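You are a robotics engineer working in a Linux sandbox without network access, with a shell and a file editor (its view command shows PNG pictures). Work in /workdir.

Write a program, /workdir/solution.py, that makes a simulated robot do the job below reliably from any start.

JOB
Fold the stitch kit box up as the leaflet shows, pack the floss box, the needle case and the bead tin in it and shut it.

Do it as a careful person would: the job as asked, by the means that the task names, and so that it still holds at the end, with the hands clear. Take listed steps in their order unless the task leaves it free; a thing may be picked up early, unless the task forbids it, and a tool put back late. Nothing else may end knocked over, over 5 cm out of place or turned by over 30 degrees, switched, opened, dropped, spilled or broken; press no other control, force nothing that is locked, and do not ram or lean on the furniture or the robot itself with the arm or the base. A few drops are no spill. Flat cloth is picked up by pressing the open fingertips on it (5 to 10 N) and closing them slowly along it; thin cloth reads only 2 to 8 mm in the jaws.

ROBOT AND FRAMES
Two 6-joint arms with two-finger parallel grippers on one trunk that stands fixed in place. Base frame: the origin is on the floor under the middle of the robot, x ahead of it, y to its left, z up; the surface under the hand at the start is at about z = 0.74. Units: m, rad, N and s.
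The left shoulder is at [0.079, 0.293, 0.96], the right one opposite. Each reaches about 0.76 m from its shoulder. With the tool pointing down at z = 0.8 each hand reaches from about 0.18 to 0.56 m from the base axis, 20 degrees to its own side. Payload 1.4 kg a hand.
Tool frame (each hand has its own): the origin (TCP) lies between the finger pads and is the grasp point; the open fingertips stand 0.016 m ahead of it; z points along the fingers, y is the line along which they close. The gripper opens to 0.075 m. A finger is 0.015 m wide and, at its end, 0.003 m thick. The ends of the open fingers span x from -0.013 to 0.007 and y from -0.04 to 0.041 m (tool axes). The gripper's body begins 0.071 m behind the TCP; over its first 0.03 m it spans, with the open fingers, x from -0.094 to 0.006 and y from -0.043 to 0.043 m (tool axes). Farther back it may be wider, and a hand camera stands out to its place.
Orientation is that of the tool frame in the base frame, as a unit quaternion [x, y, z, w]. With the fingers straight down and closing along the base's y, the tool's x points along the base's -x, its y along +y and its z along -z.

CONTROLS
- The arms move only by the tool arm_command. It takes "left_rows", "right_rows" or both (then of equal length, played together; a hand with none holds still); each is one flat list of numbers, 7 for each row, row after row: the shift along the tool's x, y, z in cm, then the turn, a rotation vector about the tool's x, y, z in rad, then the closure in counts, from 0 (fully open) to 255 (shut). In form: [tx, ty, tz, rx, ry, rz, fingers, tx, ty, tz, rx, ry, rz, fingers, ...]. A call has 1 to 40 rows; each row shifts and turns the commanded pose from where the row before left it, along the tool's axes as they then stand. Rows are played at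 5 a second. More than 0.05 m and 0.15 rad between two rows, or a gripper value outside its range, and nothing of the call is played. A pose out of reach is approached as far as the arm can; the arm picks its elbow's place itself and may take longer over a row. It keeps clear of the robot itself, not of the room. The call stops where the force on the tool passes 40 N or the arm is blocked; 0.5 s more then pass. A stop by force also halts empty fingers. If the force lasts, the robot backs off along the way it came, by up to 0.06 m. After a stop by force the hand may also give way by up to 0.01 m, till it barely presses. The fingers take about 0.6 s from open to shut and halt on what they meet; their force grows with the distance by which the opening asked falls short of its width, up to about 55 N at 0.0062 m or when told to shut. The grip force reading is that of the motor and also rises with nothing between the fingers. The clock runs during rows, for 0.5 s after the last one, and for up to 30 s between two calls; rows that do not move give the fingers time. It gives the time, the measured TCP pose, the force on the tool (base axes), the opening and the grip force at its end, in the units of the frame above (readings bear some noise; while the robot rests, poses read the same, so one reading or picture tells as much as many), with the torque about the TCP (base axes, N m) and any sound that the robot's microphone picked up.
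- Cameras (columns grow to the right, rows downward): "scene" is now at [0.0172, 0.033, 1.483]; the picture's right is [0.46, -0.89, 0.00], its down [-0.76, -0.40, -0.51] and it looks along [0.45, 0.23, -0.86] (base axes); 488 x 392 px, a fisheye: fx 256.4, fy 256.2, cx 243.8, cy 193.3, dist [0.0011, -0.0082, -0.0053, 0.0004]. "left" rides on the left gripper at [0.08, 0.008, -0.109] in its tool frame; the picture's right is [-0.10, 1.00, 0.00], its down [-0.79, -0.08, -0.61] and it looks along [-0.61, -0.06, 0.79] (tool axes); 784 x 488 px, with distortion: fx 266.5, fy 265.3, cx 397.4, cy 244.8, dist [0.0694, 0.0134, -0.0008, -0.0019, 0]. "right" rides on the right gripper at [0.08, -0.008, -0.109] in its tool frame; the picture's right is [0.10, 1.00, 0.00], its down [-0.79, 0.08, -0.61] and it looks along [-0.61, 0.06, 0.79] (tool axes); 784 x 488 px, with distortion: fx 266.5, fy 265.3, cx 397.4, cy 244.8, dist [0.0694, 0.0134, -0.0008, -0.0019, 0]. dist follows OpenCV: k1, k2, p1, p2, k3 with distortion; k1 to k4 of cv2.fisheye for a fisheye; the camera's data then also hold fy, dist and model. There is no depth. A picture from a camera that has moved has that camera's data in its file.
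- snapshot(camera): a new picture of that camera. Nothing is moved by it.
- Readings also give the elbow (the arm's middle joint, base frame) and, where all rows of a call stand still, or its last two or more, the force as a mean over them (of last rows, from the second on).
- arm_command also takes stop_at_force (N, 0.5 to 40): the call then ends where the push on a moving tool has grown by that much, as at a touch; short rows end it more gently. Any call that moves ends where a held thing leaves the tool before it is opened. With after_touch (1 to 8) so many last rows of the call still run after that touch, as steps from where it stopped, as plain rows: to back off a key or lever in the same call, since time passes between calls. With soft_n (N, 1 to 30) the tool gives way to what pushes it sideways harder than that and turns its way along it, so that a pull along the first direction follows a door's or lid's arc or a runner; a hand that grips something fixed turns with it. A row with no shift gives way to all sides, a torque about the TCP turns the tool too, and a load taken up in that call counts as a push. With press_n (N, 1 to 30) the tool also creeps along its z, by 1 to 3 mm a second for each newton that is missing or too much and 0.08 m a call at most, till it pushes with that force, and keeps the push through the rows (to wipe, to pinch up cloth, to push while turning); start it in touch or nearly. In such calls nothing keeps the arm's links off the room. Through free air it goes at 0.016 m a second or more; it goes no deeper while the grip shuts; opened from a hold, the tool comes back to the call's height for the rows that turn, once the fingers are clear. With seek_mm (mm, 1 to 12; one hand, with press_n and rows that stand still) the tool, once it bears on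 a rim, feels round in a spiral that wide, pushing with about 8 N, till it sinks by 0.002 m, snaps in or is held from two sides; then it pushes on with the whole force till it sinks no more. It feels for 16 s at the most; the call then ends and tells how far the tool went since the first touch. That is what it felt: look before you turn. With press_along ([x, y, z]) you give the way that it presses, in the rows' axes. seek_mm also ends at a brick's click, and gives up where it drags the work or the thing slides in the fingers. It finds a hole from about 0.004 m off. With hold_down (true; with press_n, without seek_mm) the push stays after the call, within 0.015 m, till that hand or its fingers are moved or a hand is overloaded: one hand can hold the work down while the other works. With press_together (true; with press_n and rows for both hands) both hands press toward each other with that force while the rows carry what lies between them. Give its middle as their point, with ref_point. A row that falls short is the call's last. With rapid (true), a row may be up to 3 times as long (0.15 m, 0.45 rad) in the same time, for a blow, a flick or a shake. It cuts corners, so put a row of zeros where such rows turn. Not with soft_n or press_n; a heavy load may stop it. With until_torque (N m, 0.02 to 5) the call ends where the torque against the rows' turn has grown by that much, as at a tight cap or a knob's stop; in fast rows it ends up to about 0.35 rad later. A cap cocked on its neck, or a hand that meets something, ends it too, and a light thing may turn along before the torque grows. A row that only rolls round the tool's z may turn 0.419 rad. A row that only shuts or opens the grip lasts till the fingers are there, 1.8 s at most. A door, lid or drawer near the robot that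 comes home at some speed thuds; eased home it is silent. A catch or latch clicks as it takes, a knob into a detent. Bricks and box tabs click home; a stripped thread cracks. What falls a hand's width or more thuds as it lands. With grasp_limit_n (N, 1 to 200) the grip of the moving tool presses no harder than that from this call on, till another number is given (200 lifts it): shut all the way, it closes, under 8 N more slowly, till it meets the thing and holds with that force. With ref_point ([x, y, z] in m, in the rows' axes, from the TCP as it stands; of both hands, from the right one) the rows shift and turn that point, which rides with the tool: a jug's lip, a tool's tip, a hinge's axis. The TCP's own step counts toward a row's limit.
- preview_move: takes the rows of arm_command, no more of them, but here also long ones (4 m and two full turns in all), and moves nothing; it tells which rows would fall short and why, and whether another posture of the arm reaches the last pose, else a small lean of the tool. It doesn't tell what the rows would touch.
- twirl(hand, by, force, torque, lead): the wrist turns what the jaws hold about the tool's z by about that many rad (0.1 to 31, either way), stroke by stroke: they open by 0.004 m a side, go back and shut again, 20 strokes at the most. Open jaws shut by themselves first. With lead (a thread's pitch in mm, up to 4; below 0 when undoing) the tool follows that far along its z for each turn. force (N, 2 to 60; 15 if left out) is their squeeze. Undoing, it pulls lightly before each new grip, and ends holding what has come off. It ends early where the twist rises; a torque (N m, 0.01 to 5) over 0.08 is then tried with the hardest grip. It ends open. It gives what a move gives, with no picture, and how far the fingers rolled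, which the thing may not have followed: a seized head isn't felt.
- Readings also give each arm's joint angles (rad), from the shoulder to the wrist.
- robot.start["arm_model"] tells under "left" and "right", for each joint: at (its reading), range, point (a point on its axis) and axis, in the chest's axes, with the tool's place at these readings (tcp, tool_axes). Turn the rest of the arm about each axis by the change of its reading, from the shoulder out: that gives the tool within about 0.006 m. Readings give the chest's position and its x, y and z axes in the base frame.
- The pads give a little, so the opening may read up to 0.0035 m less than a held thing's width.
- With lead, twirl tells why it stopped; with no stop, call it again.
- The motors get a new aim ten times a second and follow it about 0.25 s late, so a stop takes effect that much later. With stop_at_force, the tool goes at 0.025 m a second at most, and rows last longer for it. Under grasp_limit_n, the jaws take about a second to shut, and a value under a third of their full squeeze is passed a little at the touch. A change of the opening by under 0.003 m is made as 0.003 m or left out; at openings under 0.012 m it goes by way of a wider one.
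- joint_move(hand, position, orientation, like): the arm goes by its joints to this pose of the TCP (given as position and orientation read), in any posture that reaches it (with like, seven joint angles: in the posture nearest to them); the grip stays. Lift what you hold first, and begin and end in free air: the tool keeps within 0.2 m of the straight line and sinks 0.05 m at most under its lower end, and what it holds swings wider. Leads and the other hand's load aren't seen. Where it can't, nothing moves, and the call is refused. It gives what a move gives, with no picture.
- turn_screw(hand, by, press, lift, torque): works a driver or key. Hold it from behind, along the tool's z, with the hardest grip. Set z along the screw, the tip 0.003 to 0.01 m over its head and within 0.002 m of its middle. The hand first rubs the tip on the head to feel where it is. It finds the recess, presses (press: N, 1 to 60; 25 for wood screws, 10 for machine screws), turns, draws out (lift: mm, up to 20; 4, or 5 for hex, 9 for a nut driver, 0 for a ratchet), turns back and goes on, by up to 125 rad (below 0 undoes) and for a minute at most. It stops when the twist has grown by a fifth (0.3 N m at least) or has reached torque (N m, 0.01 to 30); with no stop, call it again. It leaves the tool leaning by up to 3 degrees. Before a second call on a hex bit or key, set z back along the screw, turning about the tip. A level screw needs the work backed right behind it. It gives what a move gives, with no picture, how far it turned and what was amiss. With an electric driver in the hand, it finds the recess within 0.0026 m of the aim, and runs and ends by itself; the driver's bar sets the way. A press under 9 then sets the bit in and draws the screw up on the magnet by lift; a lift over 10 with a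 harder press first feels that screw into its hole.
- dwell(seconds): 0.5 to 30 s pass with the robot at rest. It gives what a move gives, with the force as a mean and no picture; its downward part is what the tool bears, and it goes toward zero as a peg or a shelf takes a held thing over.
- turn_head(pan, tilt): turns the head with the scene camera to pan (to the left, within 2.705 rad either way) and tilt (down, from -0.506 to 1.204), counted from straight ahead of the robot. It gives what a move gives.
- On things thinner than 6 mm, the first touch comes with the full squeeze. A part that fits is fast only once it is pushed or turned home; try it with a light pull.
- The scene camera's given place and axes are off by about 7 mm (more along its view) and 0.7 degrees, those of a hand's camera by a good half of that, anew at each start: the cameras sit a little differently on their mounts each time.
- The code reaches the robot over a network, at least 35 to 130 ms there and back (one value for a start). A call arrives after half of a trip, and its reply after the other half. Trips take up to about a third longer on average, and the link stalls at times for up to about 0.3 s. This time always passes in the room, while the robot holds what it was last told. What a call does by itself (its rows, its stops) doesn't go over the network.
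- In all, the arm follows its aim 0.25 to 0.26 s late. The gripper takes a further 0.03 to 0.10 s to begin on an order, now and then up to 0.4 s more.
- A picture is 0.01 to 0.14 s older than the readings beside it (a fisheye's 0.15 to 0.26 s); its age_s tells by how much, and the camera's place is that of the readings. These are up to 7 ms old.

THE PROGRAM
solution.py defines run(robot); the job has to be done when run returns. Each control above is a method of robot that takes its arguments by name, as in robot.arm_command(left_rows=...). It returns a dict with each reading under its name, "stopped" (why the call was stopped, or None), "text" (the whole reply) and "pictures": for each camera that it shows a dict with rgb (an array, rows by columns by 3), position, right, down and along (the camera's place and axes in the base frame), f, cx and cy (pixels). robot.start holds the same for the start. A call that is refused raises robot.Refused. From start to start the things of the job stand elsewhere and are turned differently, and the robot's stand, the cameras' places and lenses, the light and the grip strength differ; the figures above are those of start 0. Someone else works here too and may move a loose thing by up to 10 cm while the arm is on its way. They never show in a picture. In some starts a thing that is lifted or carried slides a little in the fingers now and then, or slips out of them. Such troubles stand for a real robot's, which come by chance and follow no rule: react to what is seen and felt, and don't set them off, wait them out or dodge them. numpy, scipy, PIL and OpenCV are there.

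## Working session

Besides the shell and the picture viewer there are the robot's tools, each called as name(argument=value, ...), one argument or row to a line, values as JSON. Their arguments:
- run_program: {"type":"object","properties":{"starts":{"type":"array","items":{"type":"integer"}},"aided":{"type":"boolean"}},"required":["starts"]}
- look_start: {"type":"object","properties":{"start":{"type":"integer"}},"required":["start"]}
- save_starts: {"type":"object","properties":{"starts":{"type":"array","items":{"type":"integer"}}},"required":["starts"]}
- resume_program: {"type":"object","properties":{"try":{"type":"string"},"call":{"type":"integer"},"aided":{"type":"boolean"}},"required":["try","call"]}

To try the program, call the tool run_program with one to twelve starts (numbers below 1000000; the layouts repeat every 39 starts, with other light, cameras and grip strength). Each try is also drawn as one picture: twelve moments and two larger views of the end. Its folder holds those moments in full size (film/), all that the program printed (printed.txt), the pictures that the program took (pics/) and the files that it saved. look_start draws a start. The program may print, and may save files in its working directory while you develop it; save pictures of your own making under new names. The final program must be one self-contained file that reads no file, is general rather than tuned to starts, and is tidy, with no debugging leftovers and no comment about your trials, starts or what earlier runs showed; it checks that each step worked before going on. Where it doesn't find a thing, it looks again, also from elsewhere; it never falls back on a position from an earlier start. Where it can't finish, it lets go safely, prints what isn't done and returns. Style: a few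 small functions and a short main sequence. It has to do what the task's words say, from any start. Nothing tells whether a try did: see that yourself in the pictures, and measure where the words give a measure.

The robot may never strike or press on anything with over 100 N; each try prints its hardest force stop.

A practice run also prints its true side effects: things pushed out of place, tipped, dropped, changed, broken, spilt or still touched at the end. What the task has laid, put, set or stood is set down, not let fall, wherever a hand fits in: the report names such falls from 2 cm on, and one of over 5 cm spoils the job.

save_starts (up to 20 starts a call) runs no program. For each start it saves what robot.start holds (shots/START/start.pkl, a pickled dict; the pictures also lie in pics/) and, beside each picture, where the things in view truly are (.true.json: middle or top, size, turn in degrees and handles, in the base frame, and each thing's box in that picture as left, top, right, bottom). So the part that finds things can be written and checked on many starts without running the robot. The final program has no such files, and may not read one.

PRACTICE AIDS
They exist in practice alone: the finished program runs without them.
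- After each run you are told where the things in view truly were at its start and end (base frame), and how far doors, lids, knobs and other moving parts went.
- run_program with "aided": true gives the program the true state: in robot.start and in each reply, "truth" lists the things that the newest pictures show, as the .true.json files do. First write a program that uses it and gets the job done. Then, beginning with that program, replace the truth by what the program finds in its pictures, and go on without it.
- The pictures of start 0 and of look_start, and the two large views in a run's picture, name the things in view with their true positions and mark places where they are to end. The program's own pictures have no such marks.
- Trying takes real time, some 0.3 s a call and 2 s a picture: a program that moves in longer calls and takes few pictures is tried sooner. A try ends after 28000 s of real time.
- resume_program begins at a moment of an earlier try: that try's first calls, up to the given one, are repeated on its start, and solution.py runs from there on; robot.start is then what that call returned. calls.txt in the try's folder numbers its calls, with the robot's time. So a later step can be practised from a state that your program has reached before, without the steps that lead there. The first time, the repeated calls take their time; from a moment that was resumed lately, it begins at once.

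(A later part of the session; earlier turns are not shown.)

```bash
cd /workdir; cat src/b_vis.py
```

```text
# ---------------------------------------------------------------- pictures
class View:
    """A picture, undistorted and white-balanced, with its camera's place."""

    def __init__(self, picture, pivot=None):
        rgb = picture['rgb']
        h, w = rgb.shape[:2]
        K = np.array([[picture['f'], 0, picture['cx']], [0, picture['fy'], picture['cy']], [0, 0, 1.0]])
        fisheye = picture['model'] == 'fisheye'
        self.f = picture['f'] * (1.5 if fisheye else 1)
        self.size = (2 * w, 2 * h) if fisheye else (w, h)
        self.centre = np.array(self.size) / 2
        pinhole = np.array([[self.f, 0, self.centre[0]], [0, self.f, self.centre[1]], [0, 0, 1]])
        undistort = cv2.fisheye.initUndistortRectifyMap if fisheye else cv2.initUndistortRectifyMap
        maps = undistort(K, np.array(picture['dist'], float), np.eye(3), pinhole, self.size, cv2.CV_32FC1)
        rgb = cv2.remap(cv2.GaussianBlur(rgb.astype(np.float32), (0, 0), 0.6), *maps, cv2.INTER_LINEAR)
        axes = np.column_stack([picture[k] for k in ('right', 'down', 'along')])
        self.read = frame(Rotation.from_matrix(axes).as_matrix(), np.array(picture['position']) * 1000 - TABLE_Z * Z)
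        self.pivot = self.read[:3, 3] if pivot is None else pivot
        self.spread = np.array([7, 7, 9, 0.7, 0.7, 0.7] if fisheye else [8, 8, 8, 4, 4, 4])
        self.prior = np.zeros(6)
        self.error = np.zeros(6)
        self.rgb = rgb / self.white(rgb)
        r, g, b = cv2.split(self.rgb)
        self.light = (r + g + b) / 3
        brown = np.minimum(r - b, 2.6 * np.minimum(g - b, r - g + 0.02)) / (self.light + 0.03)
        self.card = np.clip((brown - 0.16) / 0.12, -1, 1)
        self.card[self.card < 0] *= np.clip((self.light[self.card < 0] - 0.27) / 0.15, 0, 1)

    def white(self, rgb):
        """The colour of the bare table."""
        pixels = np.mgrid[:self.size[0]:4, :self.size[1]:4].reshape(2, -1).T
        sample, white = rgb[pixels[:, 1], pixels[:, 0]], np.ones(3)
        ahead = (abs(self.ground(pixels) - (450, 0, 0)) < (280, 480, 1)).all(1)
        total = sample.sum(1)
        for tint in (0.11, 0.05):
            grey = (np.ptp(sample / white, axis=1) < tint * (sample / white).sum(1)) & (total > 30)
            if (grey & ahead).sum() > 0.3 * grey.sum():
                grey &= ahead
            white = np.median(sample[grey & (total >= np.percentile(total[grey], 75))], 0)
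        return white

    def correction(self):
        """The motion from where the camera is read to where it truly is."""
        turn = Rotation.from_rotvec(np.radians(self.error[3:])).as_matrix()
        return frame(p=self.error[:3]) @ about(turn, self.pivot)

    def pose(self):
        return self.correction() @ self.read

    def project(self, points):
        q = apply(np.linalg.inv(self.pose()), points)
        return q[:, :2] / np.maximum(q[:, 2:], 1) * self.f + self.centre, q

    def ground(self, pixels, height=0.0):
        """Where the rays through these pixels meet a level plane."""
        T = self.pose()
        rays = np.column_stack([(np.asarray(pixels) - self.centre) / self.f, np.ones(len(pixels))]) @ T[:3, :3].T
        return T[:3, 3] + rays * ((height - T[2, 3]) / np.minimum(rays[:, 2:], -1e-3))

    def inside(self, pixels, margin=2):
        return ((pixels > margin) & (pixels < np.array(self.size) - 1 - margin)).all(-1)


def lookup(image, pixels):
    pixels = np.asarray(pixels, np.float32).reshape(len(pixels), -1, 2)
    return cv2.remap(image, pixels[..., 0], pixels[..., 1], cv2.INTER_LINEAR)


def table_edge(view, start, outward, span):
    """How far from a point the table ends in a level direction: where its light drops most."""
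    steps = np.arange(0, 330, 4)
    points = np.array([start + a * np.cross(outward, Z) + b * outward for a in np.arange(-span, span, 10) for b in steps])
    pixels = view.project(points)[0].reshape(-1, len(steps), 2)
    light = np.percentile(lookup(view.light, pixels), 70, axis=0)
    drop = light[:-4] - light[4:]
    return steps[2 + np.argmax(drop > min(0.12, 0.8 * drop.max()))] + 4


def rim_samples(outline, spacing=5.0):
    """Points along both faces' edges of a panel, and the edges' directions."""
    points, tangents = [], []
    for a, b in zip(np.array(outline), np.roll(outline, -1, 0)):
        n = max(1, int(np.linalg.norm(b - a) / spacing))
        for z in (0, CARD):
            points += [[*(a + (b - a) * (i + 0.5) / n), z] for i in range(n)]
            tangents += [[*unit(b - a), 0]] * n
    return np.array(points), np.array(tangents)


RIMS = {name: rim_samples(panel[3]) for name, panel in PANELS.items()}
RIMS['base'] = tuple(np.vstack(parts) for parts in zip(RIMS['base'], *[rim_samples(slot, 4) for slot in SLOTS]))
CORNERS = {name: np.array([(*p, z) for p in panel[3] for z in (0, CARD)]) for name, panel in PANELS.items()}


def ancestors(name):
    return [name] + ancestors(PANELS[name][0]) if name else []


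def silhouette(view, frames):
    """The pixels that the card would cover."""
    mask = np.zeros(view.size[::-1], np.uint8)
    for name, T in frames.items():
        pixels, q = view.project(apply(T, np.vstack([CORNERS[name], RIMS[name][0]])))
        pixels = pixels[q[:, 2] > 15]
        if len(pixels) > 2:
            cv2.fillConvexPoly(mask, cv2.convexHull((pixels * 16).astype(np.int32)), 1, shift=4)
        if name == 'base':
            for slot in SLOTS:
                faces = [view.project(apply(T, [(*p, z) for p in slot])) for z in (0, CARD)]
                if min(q[:, 2].min() for _, q in faces) > 15:
                    area, hole = cv2.intersectConvexConvex(*[pixels.astype(np.float32) for pixels, _ in faces])
                    if area > 20:
                        cv2.fillConvexPoly(mask, (hole * 16).astype(np.int32), 0, shift=4)
    return mask.astype(np.float32)


def outline_offsets(view, frames, reach):
    """Seek the card's outline across the model's. Gives, for each point of it: its panel, its
    place, the pixels that it moves per mm, the pixels that it is off and the variance of that."""
    mask = silhouette(view, frames)
    names = np.concatenate([[i] * len(RIMS[name][0]) for i, name in enumerate(frames)])
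    points = np.vstack([apply(T, RIMS[name][0]) for name, T in frames.items()])
    tangents = np.vstack([RIMS[name][1] @ T[:3, :3].T for name, T in frames.items()])
    pixels, q = view.project(points)
    along = view.project(points + tangents)[0] - pixels
    normals = along[:, ::-1] * (1, -1) / (np.linalg.norm(along, axis=1, keepdims=True) + 1e-9)
    ahead, behind = (lookup(mask, pixels + s * 1.5 * normals)[:, 0] for s in (1, -1))
    normals *= np.sign(behind - ahead)[:, None]
    steps = np.arange(-reach, reach) + 0.5
    lines = pixels[:, None] + steps[:, None] * normals[:, None]
    keep = (q[:, 2] > 30) & view.inside(pixels) & (abs(behind - ahead) > 0.7)
    if not keep.any():
        return None
    names, points, q, normals, lines = (a[keep] for a in (names, points, q, normals, lines))
    covered = lookup(mask, lines) > 0.5
    room = np.minimum(*[np.cumprod(half, 1)[:, 2:].sum(1) for half in
                        (covered[:, reach - 1::-1] | (steps[reach:] < 2), ~covered[:, reach:] | (steps[reach:] < 2))]) + 2
    seen = lookup(view.card, lines) * (abs(steps) < room[:, None])
    score = np.cumsum(np.pad(seen, ((0, 0), (1, 0))), 1) * 1.5
    chance = np.exp(score - score.max(1, keepdims=True))
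    chance /= chance.sum(1, keepdims=True)
    places = np.arange(-reach, reach + 1)
    offsets = chance @ places
    variance = chance @ places ** 2 - offsets ** 2
    clear = (score.max(1) - np.maximum(score[:, 0], score[:, -1]) > 1.5) & (room > min(reach / 2, 12) - 1)
    slope = np.column_stack([normals, -(normals * q[:, :2]).sum(1) / q[:, 2]]) * view.f / q[:, 2:]
    return tuple(a[clear] for a in (names, points, slope @ view.pose()[:3, :3].T, offsets, variance))


class Box:
    """What is known of the box: its place on the table and the angle of each fold."""

    def __init__(self, place):
        self.place = np.array(place, float)
        self.folds = dict.fromkeys(CREASES, 0.0)

    def frames(self, folds=None):
        return panel_frames(flat_frame(*self.place), {**self.folds, **(folds or {})})

    def height_near(self, way):
        """How high the card stands near some points."""
        rims = np.vstack([apply(T, RIMS[name][0]) for name, T in self.frames().items()])
        return rims[np.linalg.norm(rims[:, None, :2] - way[:, :2], axis=2).min(1) < 60, 2].max(initial=0)

    def search(self, view, turns=range(0, 360, 5), cell=5):
        """Find the place afresh, by laying the outline over a plan of the table."""
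        xs, ys = np.arange(-100, 1000, cell), np.arange(-700, 800, cell)
        plan = lookup(view.card, view.project(np.array([(x, y, 0) for x in xs for y in ys]))[0].reshape(len(xs), -1, 2))
        half, eye, best = 320 // cell, view.pose()[:3, 3], -np.inf
        for yaw in turns:
            shape = np.zeros((2 * half + 1,) * 2, np.uint8)
            for name, T in panel_frames(flat_frame(*self.place[:2], yaw), self.folds).items():
                points = apply(T, CORNERS[name])
                shadow = (eye + (points - eye) * eye[2] / (eye[2] - points[:, 2:]))[:, :2] - self.place[:2]
                cv2.fillConvexPoly(shape, cv2.convexHull(np.round(shadow[:, ::-1] / cell + half).astype(np.int32)), 1)
            pattern = 1.5 * shape - 0.5 * cv2.dilate(shape, np.ones((7, 7)))
            _, score, _, (j, i) = cv2.minMaxLoc(cv2.matchTemplate(plan, pattern.astype(np.float32), cv2.TM_CCORR))
            if score > best:
                best, place, share = score, (xs[i + half], ys[j + half], wrap(yaw)), score / shape.sum()
        self.place = np.array(place, float)
        return share

    def agreement(self, views, folds=None):
        """How well the card's shape, with these folds, agrees with pictures."""
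        return sum((silhouette(view, self.frames(folds)) * view.card).sum() for view in views)

    def scan(self, views, name, angles):
        """Set a fold to that of these angles which agrees best with the pictures."""
        expected = self.folds[name]
        self.folds[name] = float(max(angles, key=lambda angle: self.agreement(views, {name: angle}) - 3 * abs(angle - expected)))

    def missing(self, view):
        """The share of the card's shape in which a picture shows bare table."""
        shape = silhouette(view, self.frames()) > 0
        bare = (view.card < -0.5) & (np.ptp(view.rgb, axis=2) < 0.12)
        return (bare & shape).sum() / (((bare | (view.card > 0.5)) & shape).sum() + 1)

    def fit(self, views, moved=(5, 5, 3), loose=None, reaches=(48, 32, 24, 16, 10, 6, 6, 4, 4)):
        """Fit the place, the folds in `loose` (name: spread) and the cameras' errors to pictures."""
        loose = loose or {}
        spread = np.concatenate([moved, list(loose.values())] + [v.spread for v in views])
        prior = np.concatenate([self.place, [self.folds[n] for n in loose]] + [v.prior for v in views])
        state = np.concatenate([prior[:3 + len(loose)]] + [v.error for v in views])
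        for reach in reaches:
            frames = self.frames()
            rows = [r for r in (self.equations(frames, v, i, len(views), loose, reach) for i, v in enumerate(views)) if r]
            if not rows:
                return 0
            J, offsets, variance = (np.concatenate(part) for part in zip(*rows))
            step = np.zeros(len(state))
            for _ in range(6):
                scale = variance + (reach / 5) ** 2
                weight = 0.1 / scale / (1 + (offsets - J @ step) ** 2 / scale) ** 2
                step = np.linalg.solve(J.T @ (J * weight[:, None]) + np.diag(spread ** -2.0),
                                       J.T @ (weight * offsets) + (prior - state) / spread ** 2)
            state += step
            self.place = state[:3].copy()
            self.folds.update(zip(loose, state[3:]))
            for view, error in zip(views, state[3 + len(loose):].reshape(-1, 6)):
                view.error = error.copy()
        return int((abs(offsets - J @ step) < 2).sum())

    def equations(self, frames, view, index, count, loose, reach):
        found = outline_offsets(view, frames, reach)
        if found is None:
            return None
        names, points, slope, offsets, variance = found

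        def turning(point):
            return np.cross(points - point, slope) * np.pi / 180

        columns = [slope[:, :2], turning(frames['base'][:3, 3])[:, 2]]
        for name in loose:
            point, axis, _ = crease(name)
            carried = np.array([name in ancestors(n) for n in frames])[names]
            columns.append(turning(apply(frames[name], point)) @ (frames[name][:3, :3] @ axis) * carried)
        cameras = np.zeros((len(points), count, 6))
        cameras[:, index] = -np.column_stack([slope, turning(view.pivot + view.error[:3])])
        return np.column_stack(columns + [cameras.reshape(len(points), 6 * count)]), offsets, variance


class Item:
    """A thing to pack. It is known by its colour, and gripped across its width."""

    def __init__(self, name, size, colour, slot, is_round=False):
        self.name, self.colour, self.slot, self.is_round = name, colour, slot, is_round
        length, self.width, self.height = size
        self.radius = length / 2 if is_round else np.hypot(length, self.width) / 2
        if is_round:
            self.shapes = [np.array([rot(Z, a) @ (self.radius - 1, 0, self.height) for a in range(0, 360, 15)])]
        else:  # lying flat, or on its side
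            block = np.array([(x, y, z) for x in (-0.5, 0.5) for y in (-0.5, 0.5) for z in (0, 1)])
            self.shapes = [block * size, block * (length, self.height, self.width)]
        self.corners = self.shapes[0]
        self.place = None

    def find(self, view, floor=0.0):
        """Its place (x, y, yaw), if the picture shows it whole, standing at this height."""
        mask = (self.colour(*cv2.split(view.rgb)) > 0.11 * view.light + 0.025).astype(np.uint8)
        _, labels, stats, centres = cv2.connectedComponentsWithStats(cv2.morphologyEx(mask, cv2.MORPH_CLOSE, np.ones((5, 5))))
        ways = np.array([polar(X, a)[::2] for a in range(0, 360, 10)])
        for label in 1 + np.argsort(-stats[1:, cv2.CC_STAT_AREA])[:6]:
            middle = view.ground([centres[label]], floor + 0.8 * self.height)
            if stats[label, cv2.CC_STAT_AREA] < 40 or not (150 < middle[0, 0] < 820 and abs(middle[0, 1]) < 620):
                continue
            scale = view.project(middle)[1][0, 2] / view.f
            extent = (np.argwhere(labels == label)[:, ::-1] @ ways.T).max(0)

            def misfit(state, corners):
                pixels = view.project(apply(flat_frame(*state[:3]), corners) + floor * Z)[0]
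                return ((pixels @ ways.T).max(0) - extent) * scale + state[3]

            for corners in self.shapes:
                fits = [least_squares(misfit, [*middle[0, :2], yaw, 0], loss='cauchy', max_nfev=30, args=[corners]) for yaw in (0, 60, 120)]
                best = min(fits, key=lambda fit: fit.cost)
                if np.percentile(abs(best.fun), 80) < 1.5 + 0.5 * scale and abs(best.x[3]) < 5.5:
                    self.corners = corners
                    return best.x[:3]
        return None


def make_items():
    """The things to pack, each with its place (u, v) in the box."""
    return [Item('floss box', (75, 42, 20), lambda r, g, b: np.minimum(r - g, 2 * (b - g)), (28, 24)),
            Item('needle case', (60, 32, 17), lambda r, g, b: b - np.maximum(r, g), (20, -26)),
            Item('bead tin', (44, 44, 18), lambda r, g, b: g - np.maximum(r, b), (-46, -5), is_round=True)]
```

```bash
cd /workdir; cat src/d_job.py
```

```text
# ---------------------------------------------------------------- looking and moving about
# Places (x, y, yaw) of the box at which both hands reach it.
CROSSWISE = 390, 60, 0
PACKING = 400, -20, 8


class Bench:
    """The table with the box and the items on it, as the robot sees and moves them."""

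    def __init__(self, robot):
        self.rig = Rig(robot)
        self.left, self.right = self.rig.hands
        self.box = Box((400, 100, 0))
        self.items = make_items()
        self.near_edge = self.right_edge = None
        self.grip = None  # the right hand's pose in box axes, while it holds the front wall
        self.in_work = {}  # the folds that a setback may leave at any of some angles

    def go(self, paths, **options):
        """Move hands through lists of (true pose, gap[, force pushed with])."""
        self.rig.play({hand: [(hand.aim_for(step[0], *step[2:]), step[1]) for step in path] for hand, path in paths.items()}, **options)

    def at(self, u, v, z=0.0):
        return apply(flat_frame(*self.box.place), (u, v, z))

    def hinge(self, name):
        """The middle of a panel's crease as it lies, and the way out from it."""
        point, _, out = crease(name)
        T = self.box.frames()[PANELS[name][0]]
        return apply(T, point), T[:3, :3] @ out

    def travel(self, goals, gap):
        """Take hands to poses, over whatever of the box stands near their way."""
        paths = {}
        for hand, T in goals.items():
            height = self.box.height_near(np.linspace(hand.tip(), T[:3, 3], 12)) + 25
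            paths[hand] = [(raised(P, max(0, height - P[2, 3])), opening) for P, opening in ((hand.true(), hand.gap), (T, gap))] + [(T, gap)]
        self.go(paths, speed=42, turn=8)

    def park(self, *hands):
        spots = {hand: np.array([[330, 260 * hand.side, 0]]) for hand in hands}
        self.travel({hand: pose(spot[0] + max(150, self.box.height_near(spot) + 40) * Z, leaning(-Y * hand.side, 10)) for hand, spot in spots.items()}, 75)

    def stand_aside(self, *hands):
        """Take hands out of the head camera's view of the table."""
        self.travel({hand: pose((200, 470 * hand.side, 200), -Z, rot(Z, 30 * hand.side) @ Y) for hand in hands}, 75)

    def withdraw(self):
        """Set the box level, let go of it and take both hands clear."""
        for hand in self.rig.hands:
            if hand is self.right and self.grip is not None:
                self.shift(self.box.place)
            T, gap = hand.true(), min(75, hand.width + 25) if hand.width > 1 else 0
            back = T @ frame(p=-60 * Z)
            self.go({hand: [(T, gap)] * 3 + [(back, gap), (raised(back, max(0, 150 - back[2, 3])), gap)]}, speed=20)
        self.grip = None
        self.park(*self.rig.hands)

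    def look(self, *cameras, moved=(8, 8, 4), loose=None, unknown=None):
        """Fit the box to new pictures from hands, or from the head (None). `loose` gives the
        spread of folds that may be a little off, `unknown` the angles that others may have."""
        views = [self.rig.view(hand) for hand in cameras]
        before, loose = self.box.place, dict(loose or {})
        for name, angles in (unknown or {}).items():
            self.box.scan(views, name, angles)
            self.box.fit(views, moved, loose)
            self.box.scan(views, name, angles)
            loose[name] = 6
        support = self.box.fit(views, moved, loose)
        seen(self, cameras, views, support, loose)
        check(all(self.box.missing(view) < 0.25 for hand, view in zip(cameras, views) if hand), 'the box is not seen where it was')
        for hand, view in zip(cameras, views):
            if hand:
                hand.error = view.error
        check(apart(before, self.box.place) < 30, 'the box has moved')
        return views

    def find_box(self):
        """Seek the box all over the table: at first turned any way, later about as it was."""
        view, spread = self.rig.view(), 180 if self.rig.head_error is None else 40
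        share = self.box.search(view, self.box.place[2] + np.arange(-spread, spread, 5))
        support = self.box.fit([view], reaches=(16, 10, 6, 4, 4))
        seen(self, [None], [view], support, None, f'share {share:.2f}')
        check(share > 0.35, 'the box is not seen')
        return view

    def recover(self):
        """After a setback let go of everything, and see how the box stands now."""
        self.withdraw()
        for hand in self.rig.hands:
            hand.error = np.zeros(6)
        self.find_box()
        if self.in_work:
            self.look(None, *self.rig.hands, unknown=self.in_work)

    def survey(self):
        """Find the table's edges and the blank, and learn how the cameras sit."""
        self.stand_aside(*self.rig.hands)
        self.rig.note(self.rig.robot.turn_head(pan=0.0, tilt=1.1))
        view = self.find_box()
        self.near_edge = 450 - table_edge(view, np.array([450, -100, 0]), -X, 280)
        self.right_edge = -330 - table_edge(view, np.array([480, -330, 0]), -Y, 130)
        self.park(*self.rig.hands)
        for hand in self.rig.hands:
            for _ in range(4):
                if self.rig.find_mount(hand):
                    break
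                self.go({hand: [(frame(p=(35, -15 * hand.side, 0)) @ hand.true(), 75)]})
        self.rig.head_error = self.look(None, *self.rig.hands, moved=(15, 15, 4))[0].error
        note('edges', self.near_edge, self.right_edge, 'mounts', self.left.mount, self.right.mount)

    # ---- moving the box
    def touch_pose(self, hand, point):
        """Fingertips on a point, leaning away from the other hand, and outward as far as the reach asks."""
        lean = np.clip((np.linalg.norm(hand.away(point)) - 400) / 4.5, 0, 50)
        roll = np.interp(point[0], (250, 310), (-35 * hand.side, 0))
        return pose(point, leaning(hand.away(point), lean) - 0.35 * hand.side * Y, rot(Z, -roll) @ Y)

    def drag(self, goal, spots):
        """Slide the blank to a place with fingertips pressed on it. spots: hand -> (u, v)"""
        start = self.box.place
        way = np.array([*(goal[:2] - start[:2]), wrap(goal[2] - start[2])])
        places = [start + share * way for share in np.linspace(0, 1, 2 + int(abs(way[2]) / 15))]
        tracks = {hand: [self.touch_pose(hand, apply(flat_frame(*place), (*spot, CARD))) for place in places] for hand, spot in spots.items()}
        self.go({hand: [(raised(track[0], 60), 0)] for hand, track in tracks.items()}, speed=40)
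        self.look(next(iter(spots)))
        self.go({hand: [(track[0], 0), (track[0], 0, -5 * Z)] + [(B, 0, -5 * Z + 3.5 * (B - A)[:3, 3] / (apart(A[:, 3], B[:, 3]) + 1)) for A, B in zip(track, track[1:])]
                 for hand, track in tracks.items()}, speed=15)
        show(self, 'dragged', *spots)
        self.go({hand: [(track[-1], 0), (raised(track[-1], 60), 0)] for hand, track in tracks.items()})
        self.box.place = places[-1]
        self.find_box()

    def turn_blank(self, goal):
        """Turn the flat blank by two opposite ears, in strokes that keep the hands side by side."""
        for _ in range(8):
            place, left = self.box.place, wrap(goal[2] - self.box.place[2])
            if abs(left) < 8 and apart(goal, place) < 20:
                return
            middle = np.array([goal[0], goal[1] + 110 * (left < -40)])  # keeps the lid's sweep off the items
            if abs(place[1] - middle[1]) > 150 or place[1] > 220 or place[1] < middle[1] - 50 and left < -40:
                hand = self.left if place[1] > -50 else self.right
                self.park(self.right if hand is self.left else self.left)
                self.drag(np.array([*middle, place[2]]), {hand: (0, 45)})
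                continue
            strokes = []
            for spot in ((110, 95), (-110, 95), (110, -95), (-110, -95)):
                skew = wrap(np.degrees(np.arctan2(spot[1], spot[0])) + place[2] - 90)
                if abs(skew) < 60:
                    turn = np.clip(skew + left, -55, 55) - skew
                    strokes.append((abs(left - turn) + 0.1 * abs(skew + turn / 2), turn, spot))
            _, turn, spot = min(strokes)
            self.drag(np.array([*middle, place[2] + turn]), {self.left: spot, self.right: -np.array(spot)})
        raise Setback('the blank does not slide')

    def take(self, hand, grip):
        """Grip an upright wall. grip: the hand's pose in box axes."""
        self.travel({hand: raised(flat_frame(*self.box.place) @ grip, 55)}, 45)
        self.look(hand)
        T = flat_frame(*self.box.place) @ grip
        self.go({hand: [(T, 45), (T, 0)]}, speed=20, wait=3, grasp_limit_n=30)
        show(self, 'gripped', hand)
        check(0.8 < hand.width < 16, 'the wall is not in the fingers')

    def release(self, hand):
        T = hand.true()
        self.go({hand: [(T, 40)] * 2 + [(raised(T, 60), 40)]}, speed=20)

    def slide(self, hand, grip, goal, tilt=0):
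        """Slide the gripped box to a place, and tip it onto its front edge."""
        start, path = np.r_[self.box.place, self.box.folds['base']], []
        way = np.array([*(goal[:2] - start[:2]), wrap(goal[2] - start[2]), tilt - start[3]])
        for share in np.linspace(0, 1, 2 + int(abs(way[2:]).max() / 12))[1:]:
            self.box.place, self.box.folds['base'] = (start + share * way)[:3], (start + share * way)[3]
            path.append((self.box.frames()['base'] @ grip, 0))
        self.go({hand: path + [(*path[-1], -4 * Z)]}, speed=20, turn=5)
        show(self, 'slid', hand)

    def bring(self, goal):
        """See that the box, with its front not yet folded, stands at a place."""
        goal = np.array(goal, float)
        sides = [s for s in (1, -1) if self.box.folds['side', s] > 60]
        if not sides:
            self.turn_blank(goal)
        elif apart(goal, self.box.place) > 25 or abs(wrap(goal[2] - self.box.place[2])) > 10:
            hand, other = self.rig.hands[::sides[0]]
            s = min(sides, key=lambda s: np.linalg.norm(hand.away(self.at(90 * s, 0))))
            grip = pose((90 * s, 0, 20), leaning(-Y, 15), X)
            self.park(other)
            self.take(hand, grip)
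            self.slide(hand, grip, goal)
            self.release(hand)
            self.look(None, hand, moved=(15, 15, 10), loose={('side', s): 5 for s in sides})

    def shift(self, goal, tilt=0):
        """Hold the box by its folded front wall with the right hand, and slide it to a place."""
        if self.grip is None:
            self.take(self.right, pose((-20, -68, 18)))
            self.grip = pose((-20, -68, 18))
        self.slide(self.right, self.grip, np.array(goal, float), tilt)

    def set_free(self):
        if self.grip is not None:
            self.release(self.right)
            self.grip = None

    def hold(self, hand, u, v):
        """Press the card down at a point; gives the hand's pose."""
        def finger():
            return pose(self.at(u, v, CARD), leaning(-Y * hand.side, 25) + self.touch_pose(hand, self.at(u, v))[0, 2] * X)

        self.travel({hand: raised(finger(), 65)}, 0)
        self.look(hand)
        self.go({hand: [(finger(), 0), (finger(), 0, -18 * Z)]}, speed=14)
        return finger()

    def let_go(self, hand, held):
        self.go({hand: [(held, 0), (raised(held, 70), 0)]})
```

```bash
cd /workdir; cat src/f_fold.py
```

```text
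# ---------------------------------------------------------------- folding
class Job(Packer):
    """The folds, in the leaflet's order. Creases spring back, so each is bent well past square."""

    def lift_edge(self, hand, holder, held, name, length, lifting, tops):
        """Raise a flat panel's edge: push a finger pad against it and carry it up by friction.
        The pad is sent to each of `tops` in turn, until it has passed the first."""
        gap, push = 60, 10

        def finger(point):
            T = pose(point, leaning(-out, 4), out * np.sign(out[1]))
            return frame(p=-T[:3, 1] * np.sign(out[1]) * gap / 2) @ T

        def carrying(a):
            force = min(lifting, a / 2) + max(0, a - tops[0]) / 7
            return finger(hinge + length * polar(out, a)), gap, force * polar(out, a + 90) - push * polar(out, a)

        hinge, out = self.hinge(name)
        self.travel({hand: finger(hinge + (length + 14) * out + 30 * Z)}, gap)
        self.look(hand)
        hinge, out = self.hinge(name)
        edge = hinge + length * out - CARD / 2 * Z
        self.go({hand: [(finger(edge + 11 * out + 8 * Z), gap), (finger(edge + 10 * out), gap, -5 * Z), (finger(edge), gap, -5 * Z - push * out)],
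                 holder: [(held, 0, -18 * Z)] * 2 + [(held, 0, -18 * Z + 0.6 * push * out)]}, speed=9)
        show(self, 'in', hand, holder)
        self.go({hand: [carrying(a) for a in (5, 13, 25)]}, speed=3)
        for top in tops:
            self.go({hand: [carrying(top)]}, speed=3)
            angle = bearing(hand.tip() + gap / 2 * out - hinge, out)
            show(self, f'up {angle:.0f}', hand, holder)
            if angle > tops[0]:
                break
        self.go({hand: [(finger(hinge + (length + 12) * polar(out, angle)), gap), (finger(edge + 20 * out + 55 * Z), gap)], holder: [(held, 0, -18 * Z)]}, speed=15)

    def fold_over(self, hand, name, angle=150):
        """Go under a raised side with the shut fingers and push it over, harder while they lag."""
        hinge, out = self.hinge(name)

        def finger(point):
            return pose(point, leaning(-out, 42), out * np.sign(out[1]))

        self.go({hand: [(finger(hinge + 70 * out + 25 * Z), 0)]})
        self.go({hand: [(finger(hinge + 65 * out + 2 * Z), 0), (finger(hinge + 37 * out + 5 * Z), 0, -2 * out)]}, speed=8)
        show(self, 'under', hand)
        reached, force = 0, 2
        for _ in range(18):
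            aim = min(reached + 28, angle + 10)
            self.go({hand: [(finger(hinge + 34 * polar(out, aim)), 0, force * polar(out, (reached + aim) / 2 + 90))]}, speed=6)
            reached = bearing(hand.tip() - hinge, out)
            show(self, f'over {reached:.0f} {force:.0f}', hand)
            force = np.clip(force + (aim - reached) / 7, 0, 22)
            if reached > angle:
                break
        self.rig.dwell(6)
        self.go({hand: [(finger(hinge + 35 * polar(out, 100)), 0), (finger(hinge + 45 * out + 70 * Z), 0)]}, speed=20)

    def fold_side(self, s):
        name, (hand, holder) = ('side', s), self.rig.hands[::s]
        self.bring((np.clip(self.near_edge + 120, 378, 450), 0, 90))
        self.in_work = {name: range(0, 110, 6)}
        self.travel({hand: pose(self.at(s * 160, 0, 80), leaning(-Y * hand.side, 12))}, 0)
        held = self.hold(holder, -s * 22, 0)
        if self.box.folds[name] < 12:
            self.lift_edge(hand, holder, held, name, 47.9, 6.5, (46, 54, 62))
        else:
            self.look(hand, loose={name: 5})
        self.fold_over(hand, name)
        self.let_go(holder, held)
        self.box.folds.update({name: 90, ('front ear', s): -30, ('back ear', s): -30})
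        self.look(None, holder, hand, unknown=self.in_work)
        check(self.box.folds[name] > 80, 'the side springs back')

    def swing_ear(self, hand, name, angle):
        """Swing an ear in round its upright crease, with the shut fingers as a peg."""
        def peg(turn, lift=0, force=0):
            T = self.box.frames()[PANELS[name][0]]
            point, _, out = crease(name)
            root = apply(T, point + name[1] * 113 * X)
            radial, onward = (T[:3, :3] @ polar(out, a) for a in (turn, turn + 90))
            lean = np.degrees(np.arcsin(np.clip((np.linalg.norm(hand.away(root)) - 440) / 186, 0, 0.8)))
            along = leaning(hand.away(root), lean) - 0.3 * hand.side * Y
            return pose(root + 38 * radial - 10 * onward + lift * Z, along, rot(Z, -hand.side * 25 * (root[0] < 330)) @ Y), 0, force * onward

        self.in_work = {name: range(-42, 105, 12)}
        self.travel({hand: peg(-62, 50)[0]}, 0)
        self.look(hand)
        self.go({hand: [peg(-62, 45), peg(-62)] + [peg(a, 0, 2) for a in (-35, -10, 15, 40, 60, *range(85, angle - 10, 25), angle)]}, speed=12)
        T, _, onward = peg(angle, 0, 1)
        lag = (T[:3, 3] - hand.tip()) @ onward
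        show(self, f'ear {lag:.0f}', hand)
        self.rig.dwell(3.5)
        self.go({hand: [peg(0.75 * angle, 5), peg(0.45 * angle, 15), peg(0.45 * angle, 50)]}, speed=20)
        self.box.folds[name] = 90
        self.look(None, hand, unknown=self.in_work)
        check(lag < 9 and self.box.folds[name] > 50, 'the ear stays out')

    def fold_front_ear(self, s):
        self.bring(CROSSWISE)
        self.take(self.left, pose((s * 87, 48, 24), leaning(-Y, 30), X))
        self.box.folds['side', s] = 90
        self.swing_ear(self.right, ('front ear', s), 142)
        self.release(self.left)

    def fork(self, inward, z, lean, gap, push=(0, 0)):
        """A step that sets the right hand's outer fingertip so far inward of the front crease,
        leaning inward, and pushing inward and up with a force."""
        hinge, out = self.hinge('front')
        T = pose(hinge - inward * out + (z - hinge[2]) * Z, leaning(-out, lean), -out)
        return frame(p=T[:3, 1] * gap / 2) @ T, gap, -push[0] * out + push[1] * Z

    def raise_front(self, held):
        """Break the front crease: lift the edge, go under it and push the wall up."""
        self.lift_edge(self.right, self.left, held, 'front', 99.3, 4, (25,))
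        self.go({self.right: [self.fork(-122, 28, 42, 0)]})
        self.go({self.right: [self.fork(inward, z, 42, 0, push) for inward, z, push in (
            (-115, 4, (0, 0)), (-84, 4, (1, 0)), (-58, 18, (2, 1)), (-36, 32, (3, 3)), (-20, 42, (4, 1.5)), (-8, 44, (4, 0)))]}, speed=10)
        show(self, 'f70', self.right)
        self.go({self.right: [self.fork(-55, 28, 42, 0), self.fork(-100, 20, 48, 0)]}, speed=20)
        self.box.folds.update(front=20, top=28)
        self.look(None, self.left, unknown={'front': range(0, 70, 8)})

    def roll_front(self):
        """Hold the front wall up with one finger, roll the inner wall over with the other, and squeeze."""
        for steps in ([(-115, 14, 55, 58), (-70, 14, 55, 58), (-35, 22, 55, 58, (1, 0)), (-18, 25, 55, 58, (1.5, -1))],
                      [(-9, 25, 48, 56, (2, -2)), (-6, 25, 35, 50, (2, -3)), (-5, 24, 20, 42, (2, -5))],
                      [(-4, 20, 5, 36, (1, -7)), (-3, 8, 0, 33, (0, -9))]):
            self.go({self.right: [self.fork(*step) for step in steps]}, speed=10, turn=5)
            show(self, 'roll', self.right)
        for gap in (24, 14):
            self.go({self.right: [self.fork(-1.5, 9, 0, gap)]}, speed=3, wait=5, grasp_limit_n=50)
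            show(self, f'gap{gap}', self.right)

    def hook_tabs(self, held):
        """Draw the inner wall's foot to the slots with a finger pad, and push it down into them."""
        out = self.hinge('front')[1]
        for steps in ([(9, 4, 0), (24, 4, 0), (24, 10, 0), (24, 16, 0)], [(20, 16, 8), (16, 16, 14), (12, 13, 16)], [(10, 9, 14), (10, 4, 6)]):
            self.go({self.right: [self.fork(-20, z, -5, 28, (-outward, -down)) for z, outward, down in steps],
                     self.left: [(held, 0, -22 * Z - 0.5 * outward * out) for _, outward, _ in steps]}, speed=5, wait=1)
            show(self, 'hook', self.right, self.left)
        self.go({self.right: [self.fork(-12, 12, 0, 34), self.fork(-12, 70, 0, 34)], self.left: [(held, 0, -18 * Z)]}, speed=15)

    def seat_front(self):
        """Press on the top of the double wall to push its tabs home."""
        top = pose(self.at(0, -67, 52), leaning(Y, 3), -X)
        self.go({self.right: [(raised(top, 25), 30)]})
        self.look(self.right)
        top = pose(self.at(0, -67, 52), leaning(Y, 3), -X)
        self.go({self.right: [(raised(top, 12), 30), (top, 30), (top, 30, -22 * Z)]}, speed=8, wait=3)
        show(self, 'seated', self.right)
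        self.go({self.right: [(top, 30), (raised(top, 40), 30)]})

    def fold_front(self):
        self.bring(CROSSWISE)
        self.in_work = {'front': range(0, 95, 8), 'top': range(0, 95, 8), 'inner': range(0, 95, 8)}
        self.travel({self.right: pose(self.at(0, -170, 100), leaning(Y, 12))}, 20)
        held = self.hold(self.left, 0, 20)
        for _ in range(3):
            if self.box.folds['front'] < 24:
                self.raise_front(held)
        check(self.box.folds['front'] > 24, 'the front stays flat')
        self.roll_front()
        self.hook_tabs(held)
        self.let_go(self.left, held)
        self.park(self.left)
        views = [self.rig.view(), self.rig.view(self.right)]
        locked, sprung = dict(front=90, top=88, inner=92), dict(front=50, top=55, inner=35)
        self.box.folds.update(max(locked, sprung, key=lambda folds: self.box.agreement(views, folds)))
        note('locked', self.box.agreement(views, locked), 'sprung', self.box.agreement(views, sprung), 'clicks', self.rig.clicks)
        check(self.box.folds['front'] == 90, 'the front springs open')
        self.box.folds.update({(name, s): 90 for name in ('side', 'front ear') for s in (-1, 1)})
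        self.seat_front()
        check(self.rig.clicks, 'the tabs have not clicked home')

    def fold_back_ear(self, s):
        if apart(self.box.place, CROSSWISE) > 25:
            self.shift(CROSSWISE)
            self.set_free()
        held = self.hold(self.right, 0, -15)
        self.swing_ear(self.left, ('back ear', s), 145 if s > 0 else 168)  # the fingers are broader on their far side
        self.let_go(self.right, held)

    def fold_back(self):
        """With the box tipped forward, grip lid and flap as one and draw them round the back crease."""
        def grip(back, gap, off=0, tilt=0, pull=0):
            frames = self.box.frames({'back': back, 'base': tilt})
            return frames['lid'] @ pose((0, 235 + off, CARD / 2), -Y, -Z), gap, pull * (frames['lid'][:3, 1] + frames['back'][:3, 2] / 2)

        hand, folds = self.left, self.box.folds
        if folds['lid'] > 15 and folds['back'] < 20:  # the lid has bent instead, as an ear is in the back's way
            for s in (1, -1):
                self.fold_back_ear(s)
        self.in_work = {'back': range(0, 70, 6), 'lid': range(0, 70, 6)}
        self.travel({hand: pose((380, 270, 260), leaning(-Y, 30))}, 60)
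        self.shift((420, -20, 20), max(0, 40 - folds['back'] / 2 - folds['lid'] / 2))
        self.go({hand: [grip(folds['back'], 60, 85, folds['base'])]})
        self.look(None, hand, loose={'base': 4, 'back': 2})
        back, tilt = folds['back'], folds['base']
        self.go({hand: [grip(back, 60, 65, tilt), grip(back, 60, 0, tilt), grip(back, 0, 0, tilt)]}, speed=15, wait=5, grasp_limit_n=30)
        show(self, 'grip', hand, self.right)
        check(0.8 < hand.width < 6, 'the lid is not in the fingers')
        tilts = np.linspace(tilt, 0, 5)[1:]
        self.go({hand: [grip(back + tilt - t, 0, 0, t, 2) for t in tilts],
                 self.right: [(self.box.frames({'base': t})['base'] @ self.grip, 0, -4 * Z) for t in tilts]}, speed=12, turn=4)
        folds['base'] = 0
        self.go({hand: [grip(a, 0, 0, 0, 3) for a in np.linspace(back + tilt, 90 - folds['lid'] * 0.7, 6)[1:]]}, speed=15, turn=5)
        show(self, 'up', hand, self.right, snap=True)
        self.rig.dwell(8)
        last = 52 - folds['lid'] / 2
        self.go({hand: [grip(last + 14, 0), grip(last, 0)] + [grip(last, 50, off) for off in (0, 0, 0, 85)]}, speed=20)
        folds['back'] = last - 14
        self.look(None, hand, unknown={'back': range(0, 70, 6)})
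        self.look(None, hand, self.right, loose={'back': 20, 'lid': 20})
        check(folds['back'] > 20, 'the back springs flat')

    def fold_wing(self, s):
        """Grip a wing from the lid's end and twist it in round its crease."""
        hand, name = self.left, ('wing', s)

        def grip(turn, gap, off=0):
            return self.box.frames({name: turn})[name] @ pose((s * 111, 212 + off, CARD / 2), rot(Z, -s * 12) @ -Y, -s * Z), gap

        self.in_work = {'back': range(0, 70, 6), name: range(0, 130, 6)}
        self.go({hand: [(raised(hand.true(), max(0, 240 - hand.tip()[2])), 50)]})
        self.shift((442, -20, 29), max(0, (42 if s > 0 else 60) - self.box.folds['back'] - self.box.folds['lid']))
        start = self.box.folds[name]
        self.go({hand: [grip(start, 60, 75)]})
        self.look(None, hand, loose={'base': 3, 'back': 6, 'lid': 2})
        self.go({hand: [grip(start, 60, 40), grip(start, 60), grip(start, 0)]}, speed=15, wait=5, grasp_limit_n=30)
        show(self, 'grip', hand, self.right)
        check(0.8 < hand.width < 6, 'the wing is not in the fingers')
        self.go({hand: [grip(a, 0) for a in np.linspace(start, 160, 12)[1:]]}, speed=10, turn=6)
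        show(self, 'twisted', hand, self.right, snap=True)
        self.rig.dwell(9)
        self.go({hand: [grip(a, 0) for a in (140, 120, 100, 90)] + [grip(90, 25)] * 3 + [grip(90, 25, 75)]}, speed=20)
        self.box.folds[name] = 90
        self.look(None, hand, loose={'back': 6, 'lid': 2}, unknown={name: range(0, 130, 6)})
        check(self.box.folds[name] > 82, 'the wing springs back')

    def fold_flap(self):
        """Grip the flap and turn it in round its crease while the lid goes down."""
        def grip(back, turn, gap, off=0):
            return self.box.frames({'back': back, 'flap': turn})['flap'] @ pose((-30, 265 + off, CARD / 2), -Y, -Z), gap

        hand, start = self.left, self.box.folds['flap']
        self.in_work = {'back': range(0, 70, 6), 'flap': range(0, 110, 6)}
        self.travel({hand: pose((380, 250, 260), leaning(-Y, 30))}, 50)
        self.shift((385, 45, 0))
        self.go({hand: [grip(self.box.folds['back'], start, 50, 55)]})
        self.look(None, hand, loose={'back': 6, 'lid': 2})
        back = self.box.folds['back']
        self.go({hand: [grip(back, start, 50, 40), grip(back, start, 50), grip(back, start, 0)]}, speed=15, wait=5, grasp_limit_n=30)
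        show(self, 'grip', hand, self.right)
        check(0.8 < hand.width < 6, 'the flap is not in the fingers')
        self.go({hand: [grip(*folds, 0) for folds in np.linspace((back, start), (15, 128), 11)[1:]]}, speed=10, turn=6)
        show(self, 'twisted', hand, self.right, snap=True)
        self.rig.dwell(9)
        self.go({hand: [grip(*folds, 0) for folds in ((22, 108), (30, 92), (38, 78))] + [grip(38, 78, 40)] * 3 + [grip(38, 78, 40, 60)]}, speed=20)
        self.box.folds.update(back=26, flap=74)
        self.look(None, hand, loose={'back': 8, 'lid': 2}, unknown={'flap': range(0, 110, 6)})
        check(self.box.folds['flap'] > 60, 'the flap springs back')
        self.stand_aside(hand)

    def on_lid(self, back, lid, reach, press=0, forward=0):
        """A step that sets the shut fingertips on the outside of the lid, so far from its crease."""
        T = self.box.frames({'back': back, 'lid': lid})['lid']
        out = self.hinge('back')[1]
        return pose(apply(T, (0, 119.6 + reach, -1)), leaning(-out, np.interp(lid, (20, 70), (57, 25))), out), 0, press * T[:3, 2] - forward * out

    def shut_lid(self):
        """Push the back wall up and the lid over, while a finger on the front wall steers the flap in."""
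        hand, guide = self.rig.hands
        if apart(self.box.place, PACKING) > 25:
            self.shift(PACKING)
            self.set_free()
        self.take(guide, pose((0, -68, 35)))
        held, out = flat_frame(*self.box.place) @ pose((0, -68, 35)), self.hinge('back')[1]
        self.go({hand: [(pose((380, 330, 200), leaning(-Y, 30)), 0), self.on_lid(25, 0, 190)]}, speed=40)
        self.look(None, guide, loose={'back': 10})
        self.go({hand: [self.on_lid(back, 0, reach) for back, reach in ((4, 165), (5, 117), (25, 112), (40, 102), (55, 85))]}, speed=20)
        show(self, '55', hand, guide, snap=True)
        self.go({hand: [self.on_lid(70, 0, 82), self.on_lid(90, 0, 82, 1), self.on_lid(90, 12, 82, 2), self.on_lid(90, 24, 80, 2.5)], guide: [(held, 0, -4 * Z + out)]}, speed=12)
        show(self, 'lid24', hand, guide, snap=True)
        self.go({guide: [self.fork(-1.5, 35, 0, 23, (2, -1))] * 2 + [self.fork(-1.5, 36, 42, 23, (2, -1))]}, speed=8, turn=5)
        show(self, 'horn', hand, guide, snap=True)
        for lid, press, lean, gap in ((40, 2.5, 42, 23), (56, 2.5, 42, 23), (56, 2.5, 17, 19), (66, 5, 17, 19), (76, 7, 17, 19), (78, 10, 17, 19), (78, 13, 17, 19)):
            if hand.tip()[2] > 65:
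                self.go({hand: [self.on_lid(90, lid, 80, press, 2 * (lid > 50))], guide: [self.fork(-1.5, 37, lean, gap, (2, -1))]}, speed=6, turn=3)
                show(self, f'{lid} {lean}', hand, guide, snap=True)
        check(hand.tip()[2] < 68, 'the lid does not go down')
        self.go({guide: [self.fork(-3, 38, 17, 19), self.fork(-10, 62, 17, 19), self.fork(-30, 75, 25, 19)], hand: [self.on_lid(90, 80, 80, 6, 1)]}, speed=8)
        show(self, 'out', hand, guide, snap=True)
        for press in (3, 4.5, 6, 8, 11):
            if hand.tip()[2] > 50:
                self.go({hand: [self.on_lid(90, 90, 80, press, 1)]}, speed=3, wait=1)
                show(self, f'press{press}', hand)
        self.go({hand: [self.on_lid(90, 90, 80), (raised(self.on_lid(90, 90, 80)[0], 70), 0)]}, speed=10)
        self.rig.dwell(2)
        self.box.folds.update(back=90, lid=90, flap=90)
        self.look(None, guide, loose={'back': 3}, unknown={'lid': range(0, 100, 5)})
        check(self.box.folds['lid'] > 84, 'the lid springs open')
```

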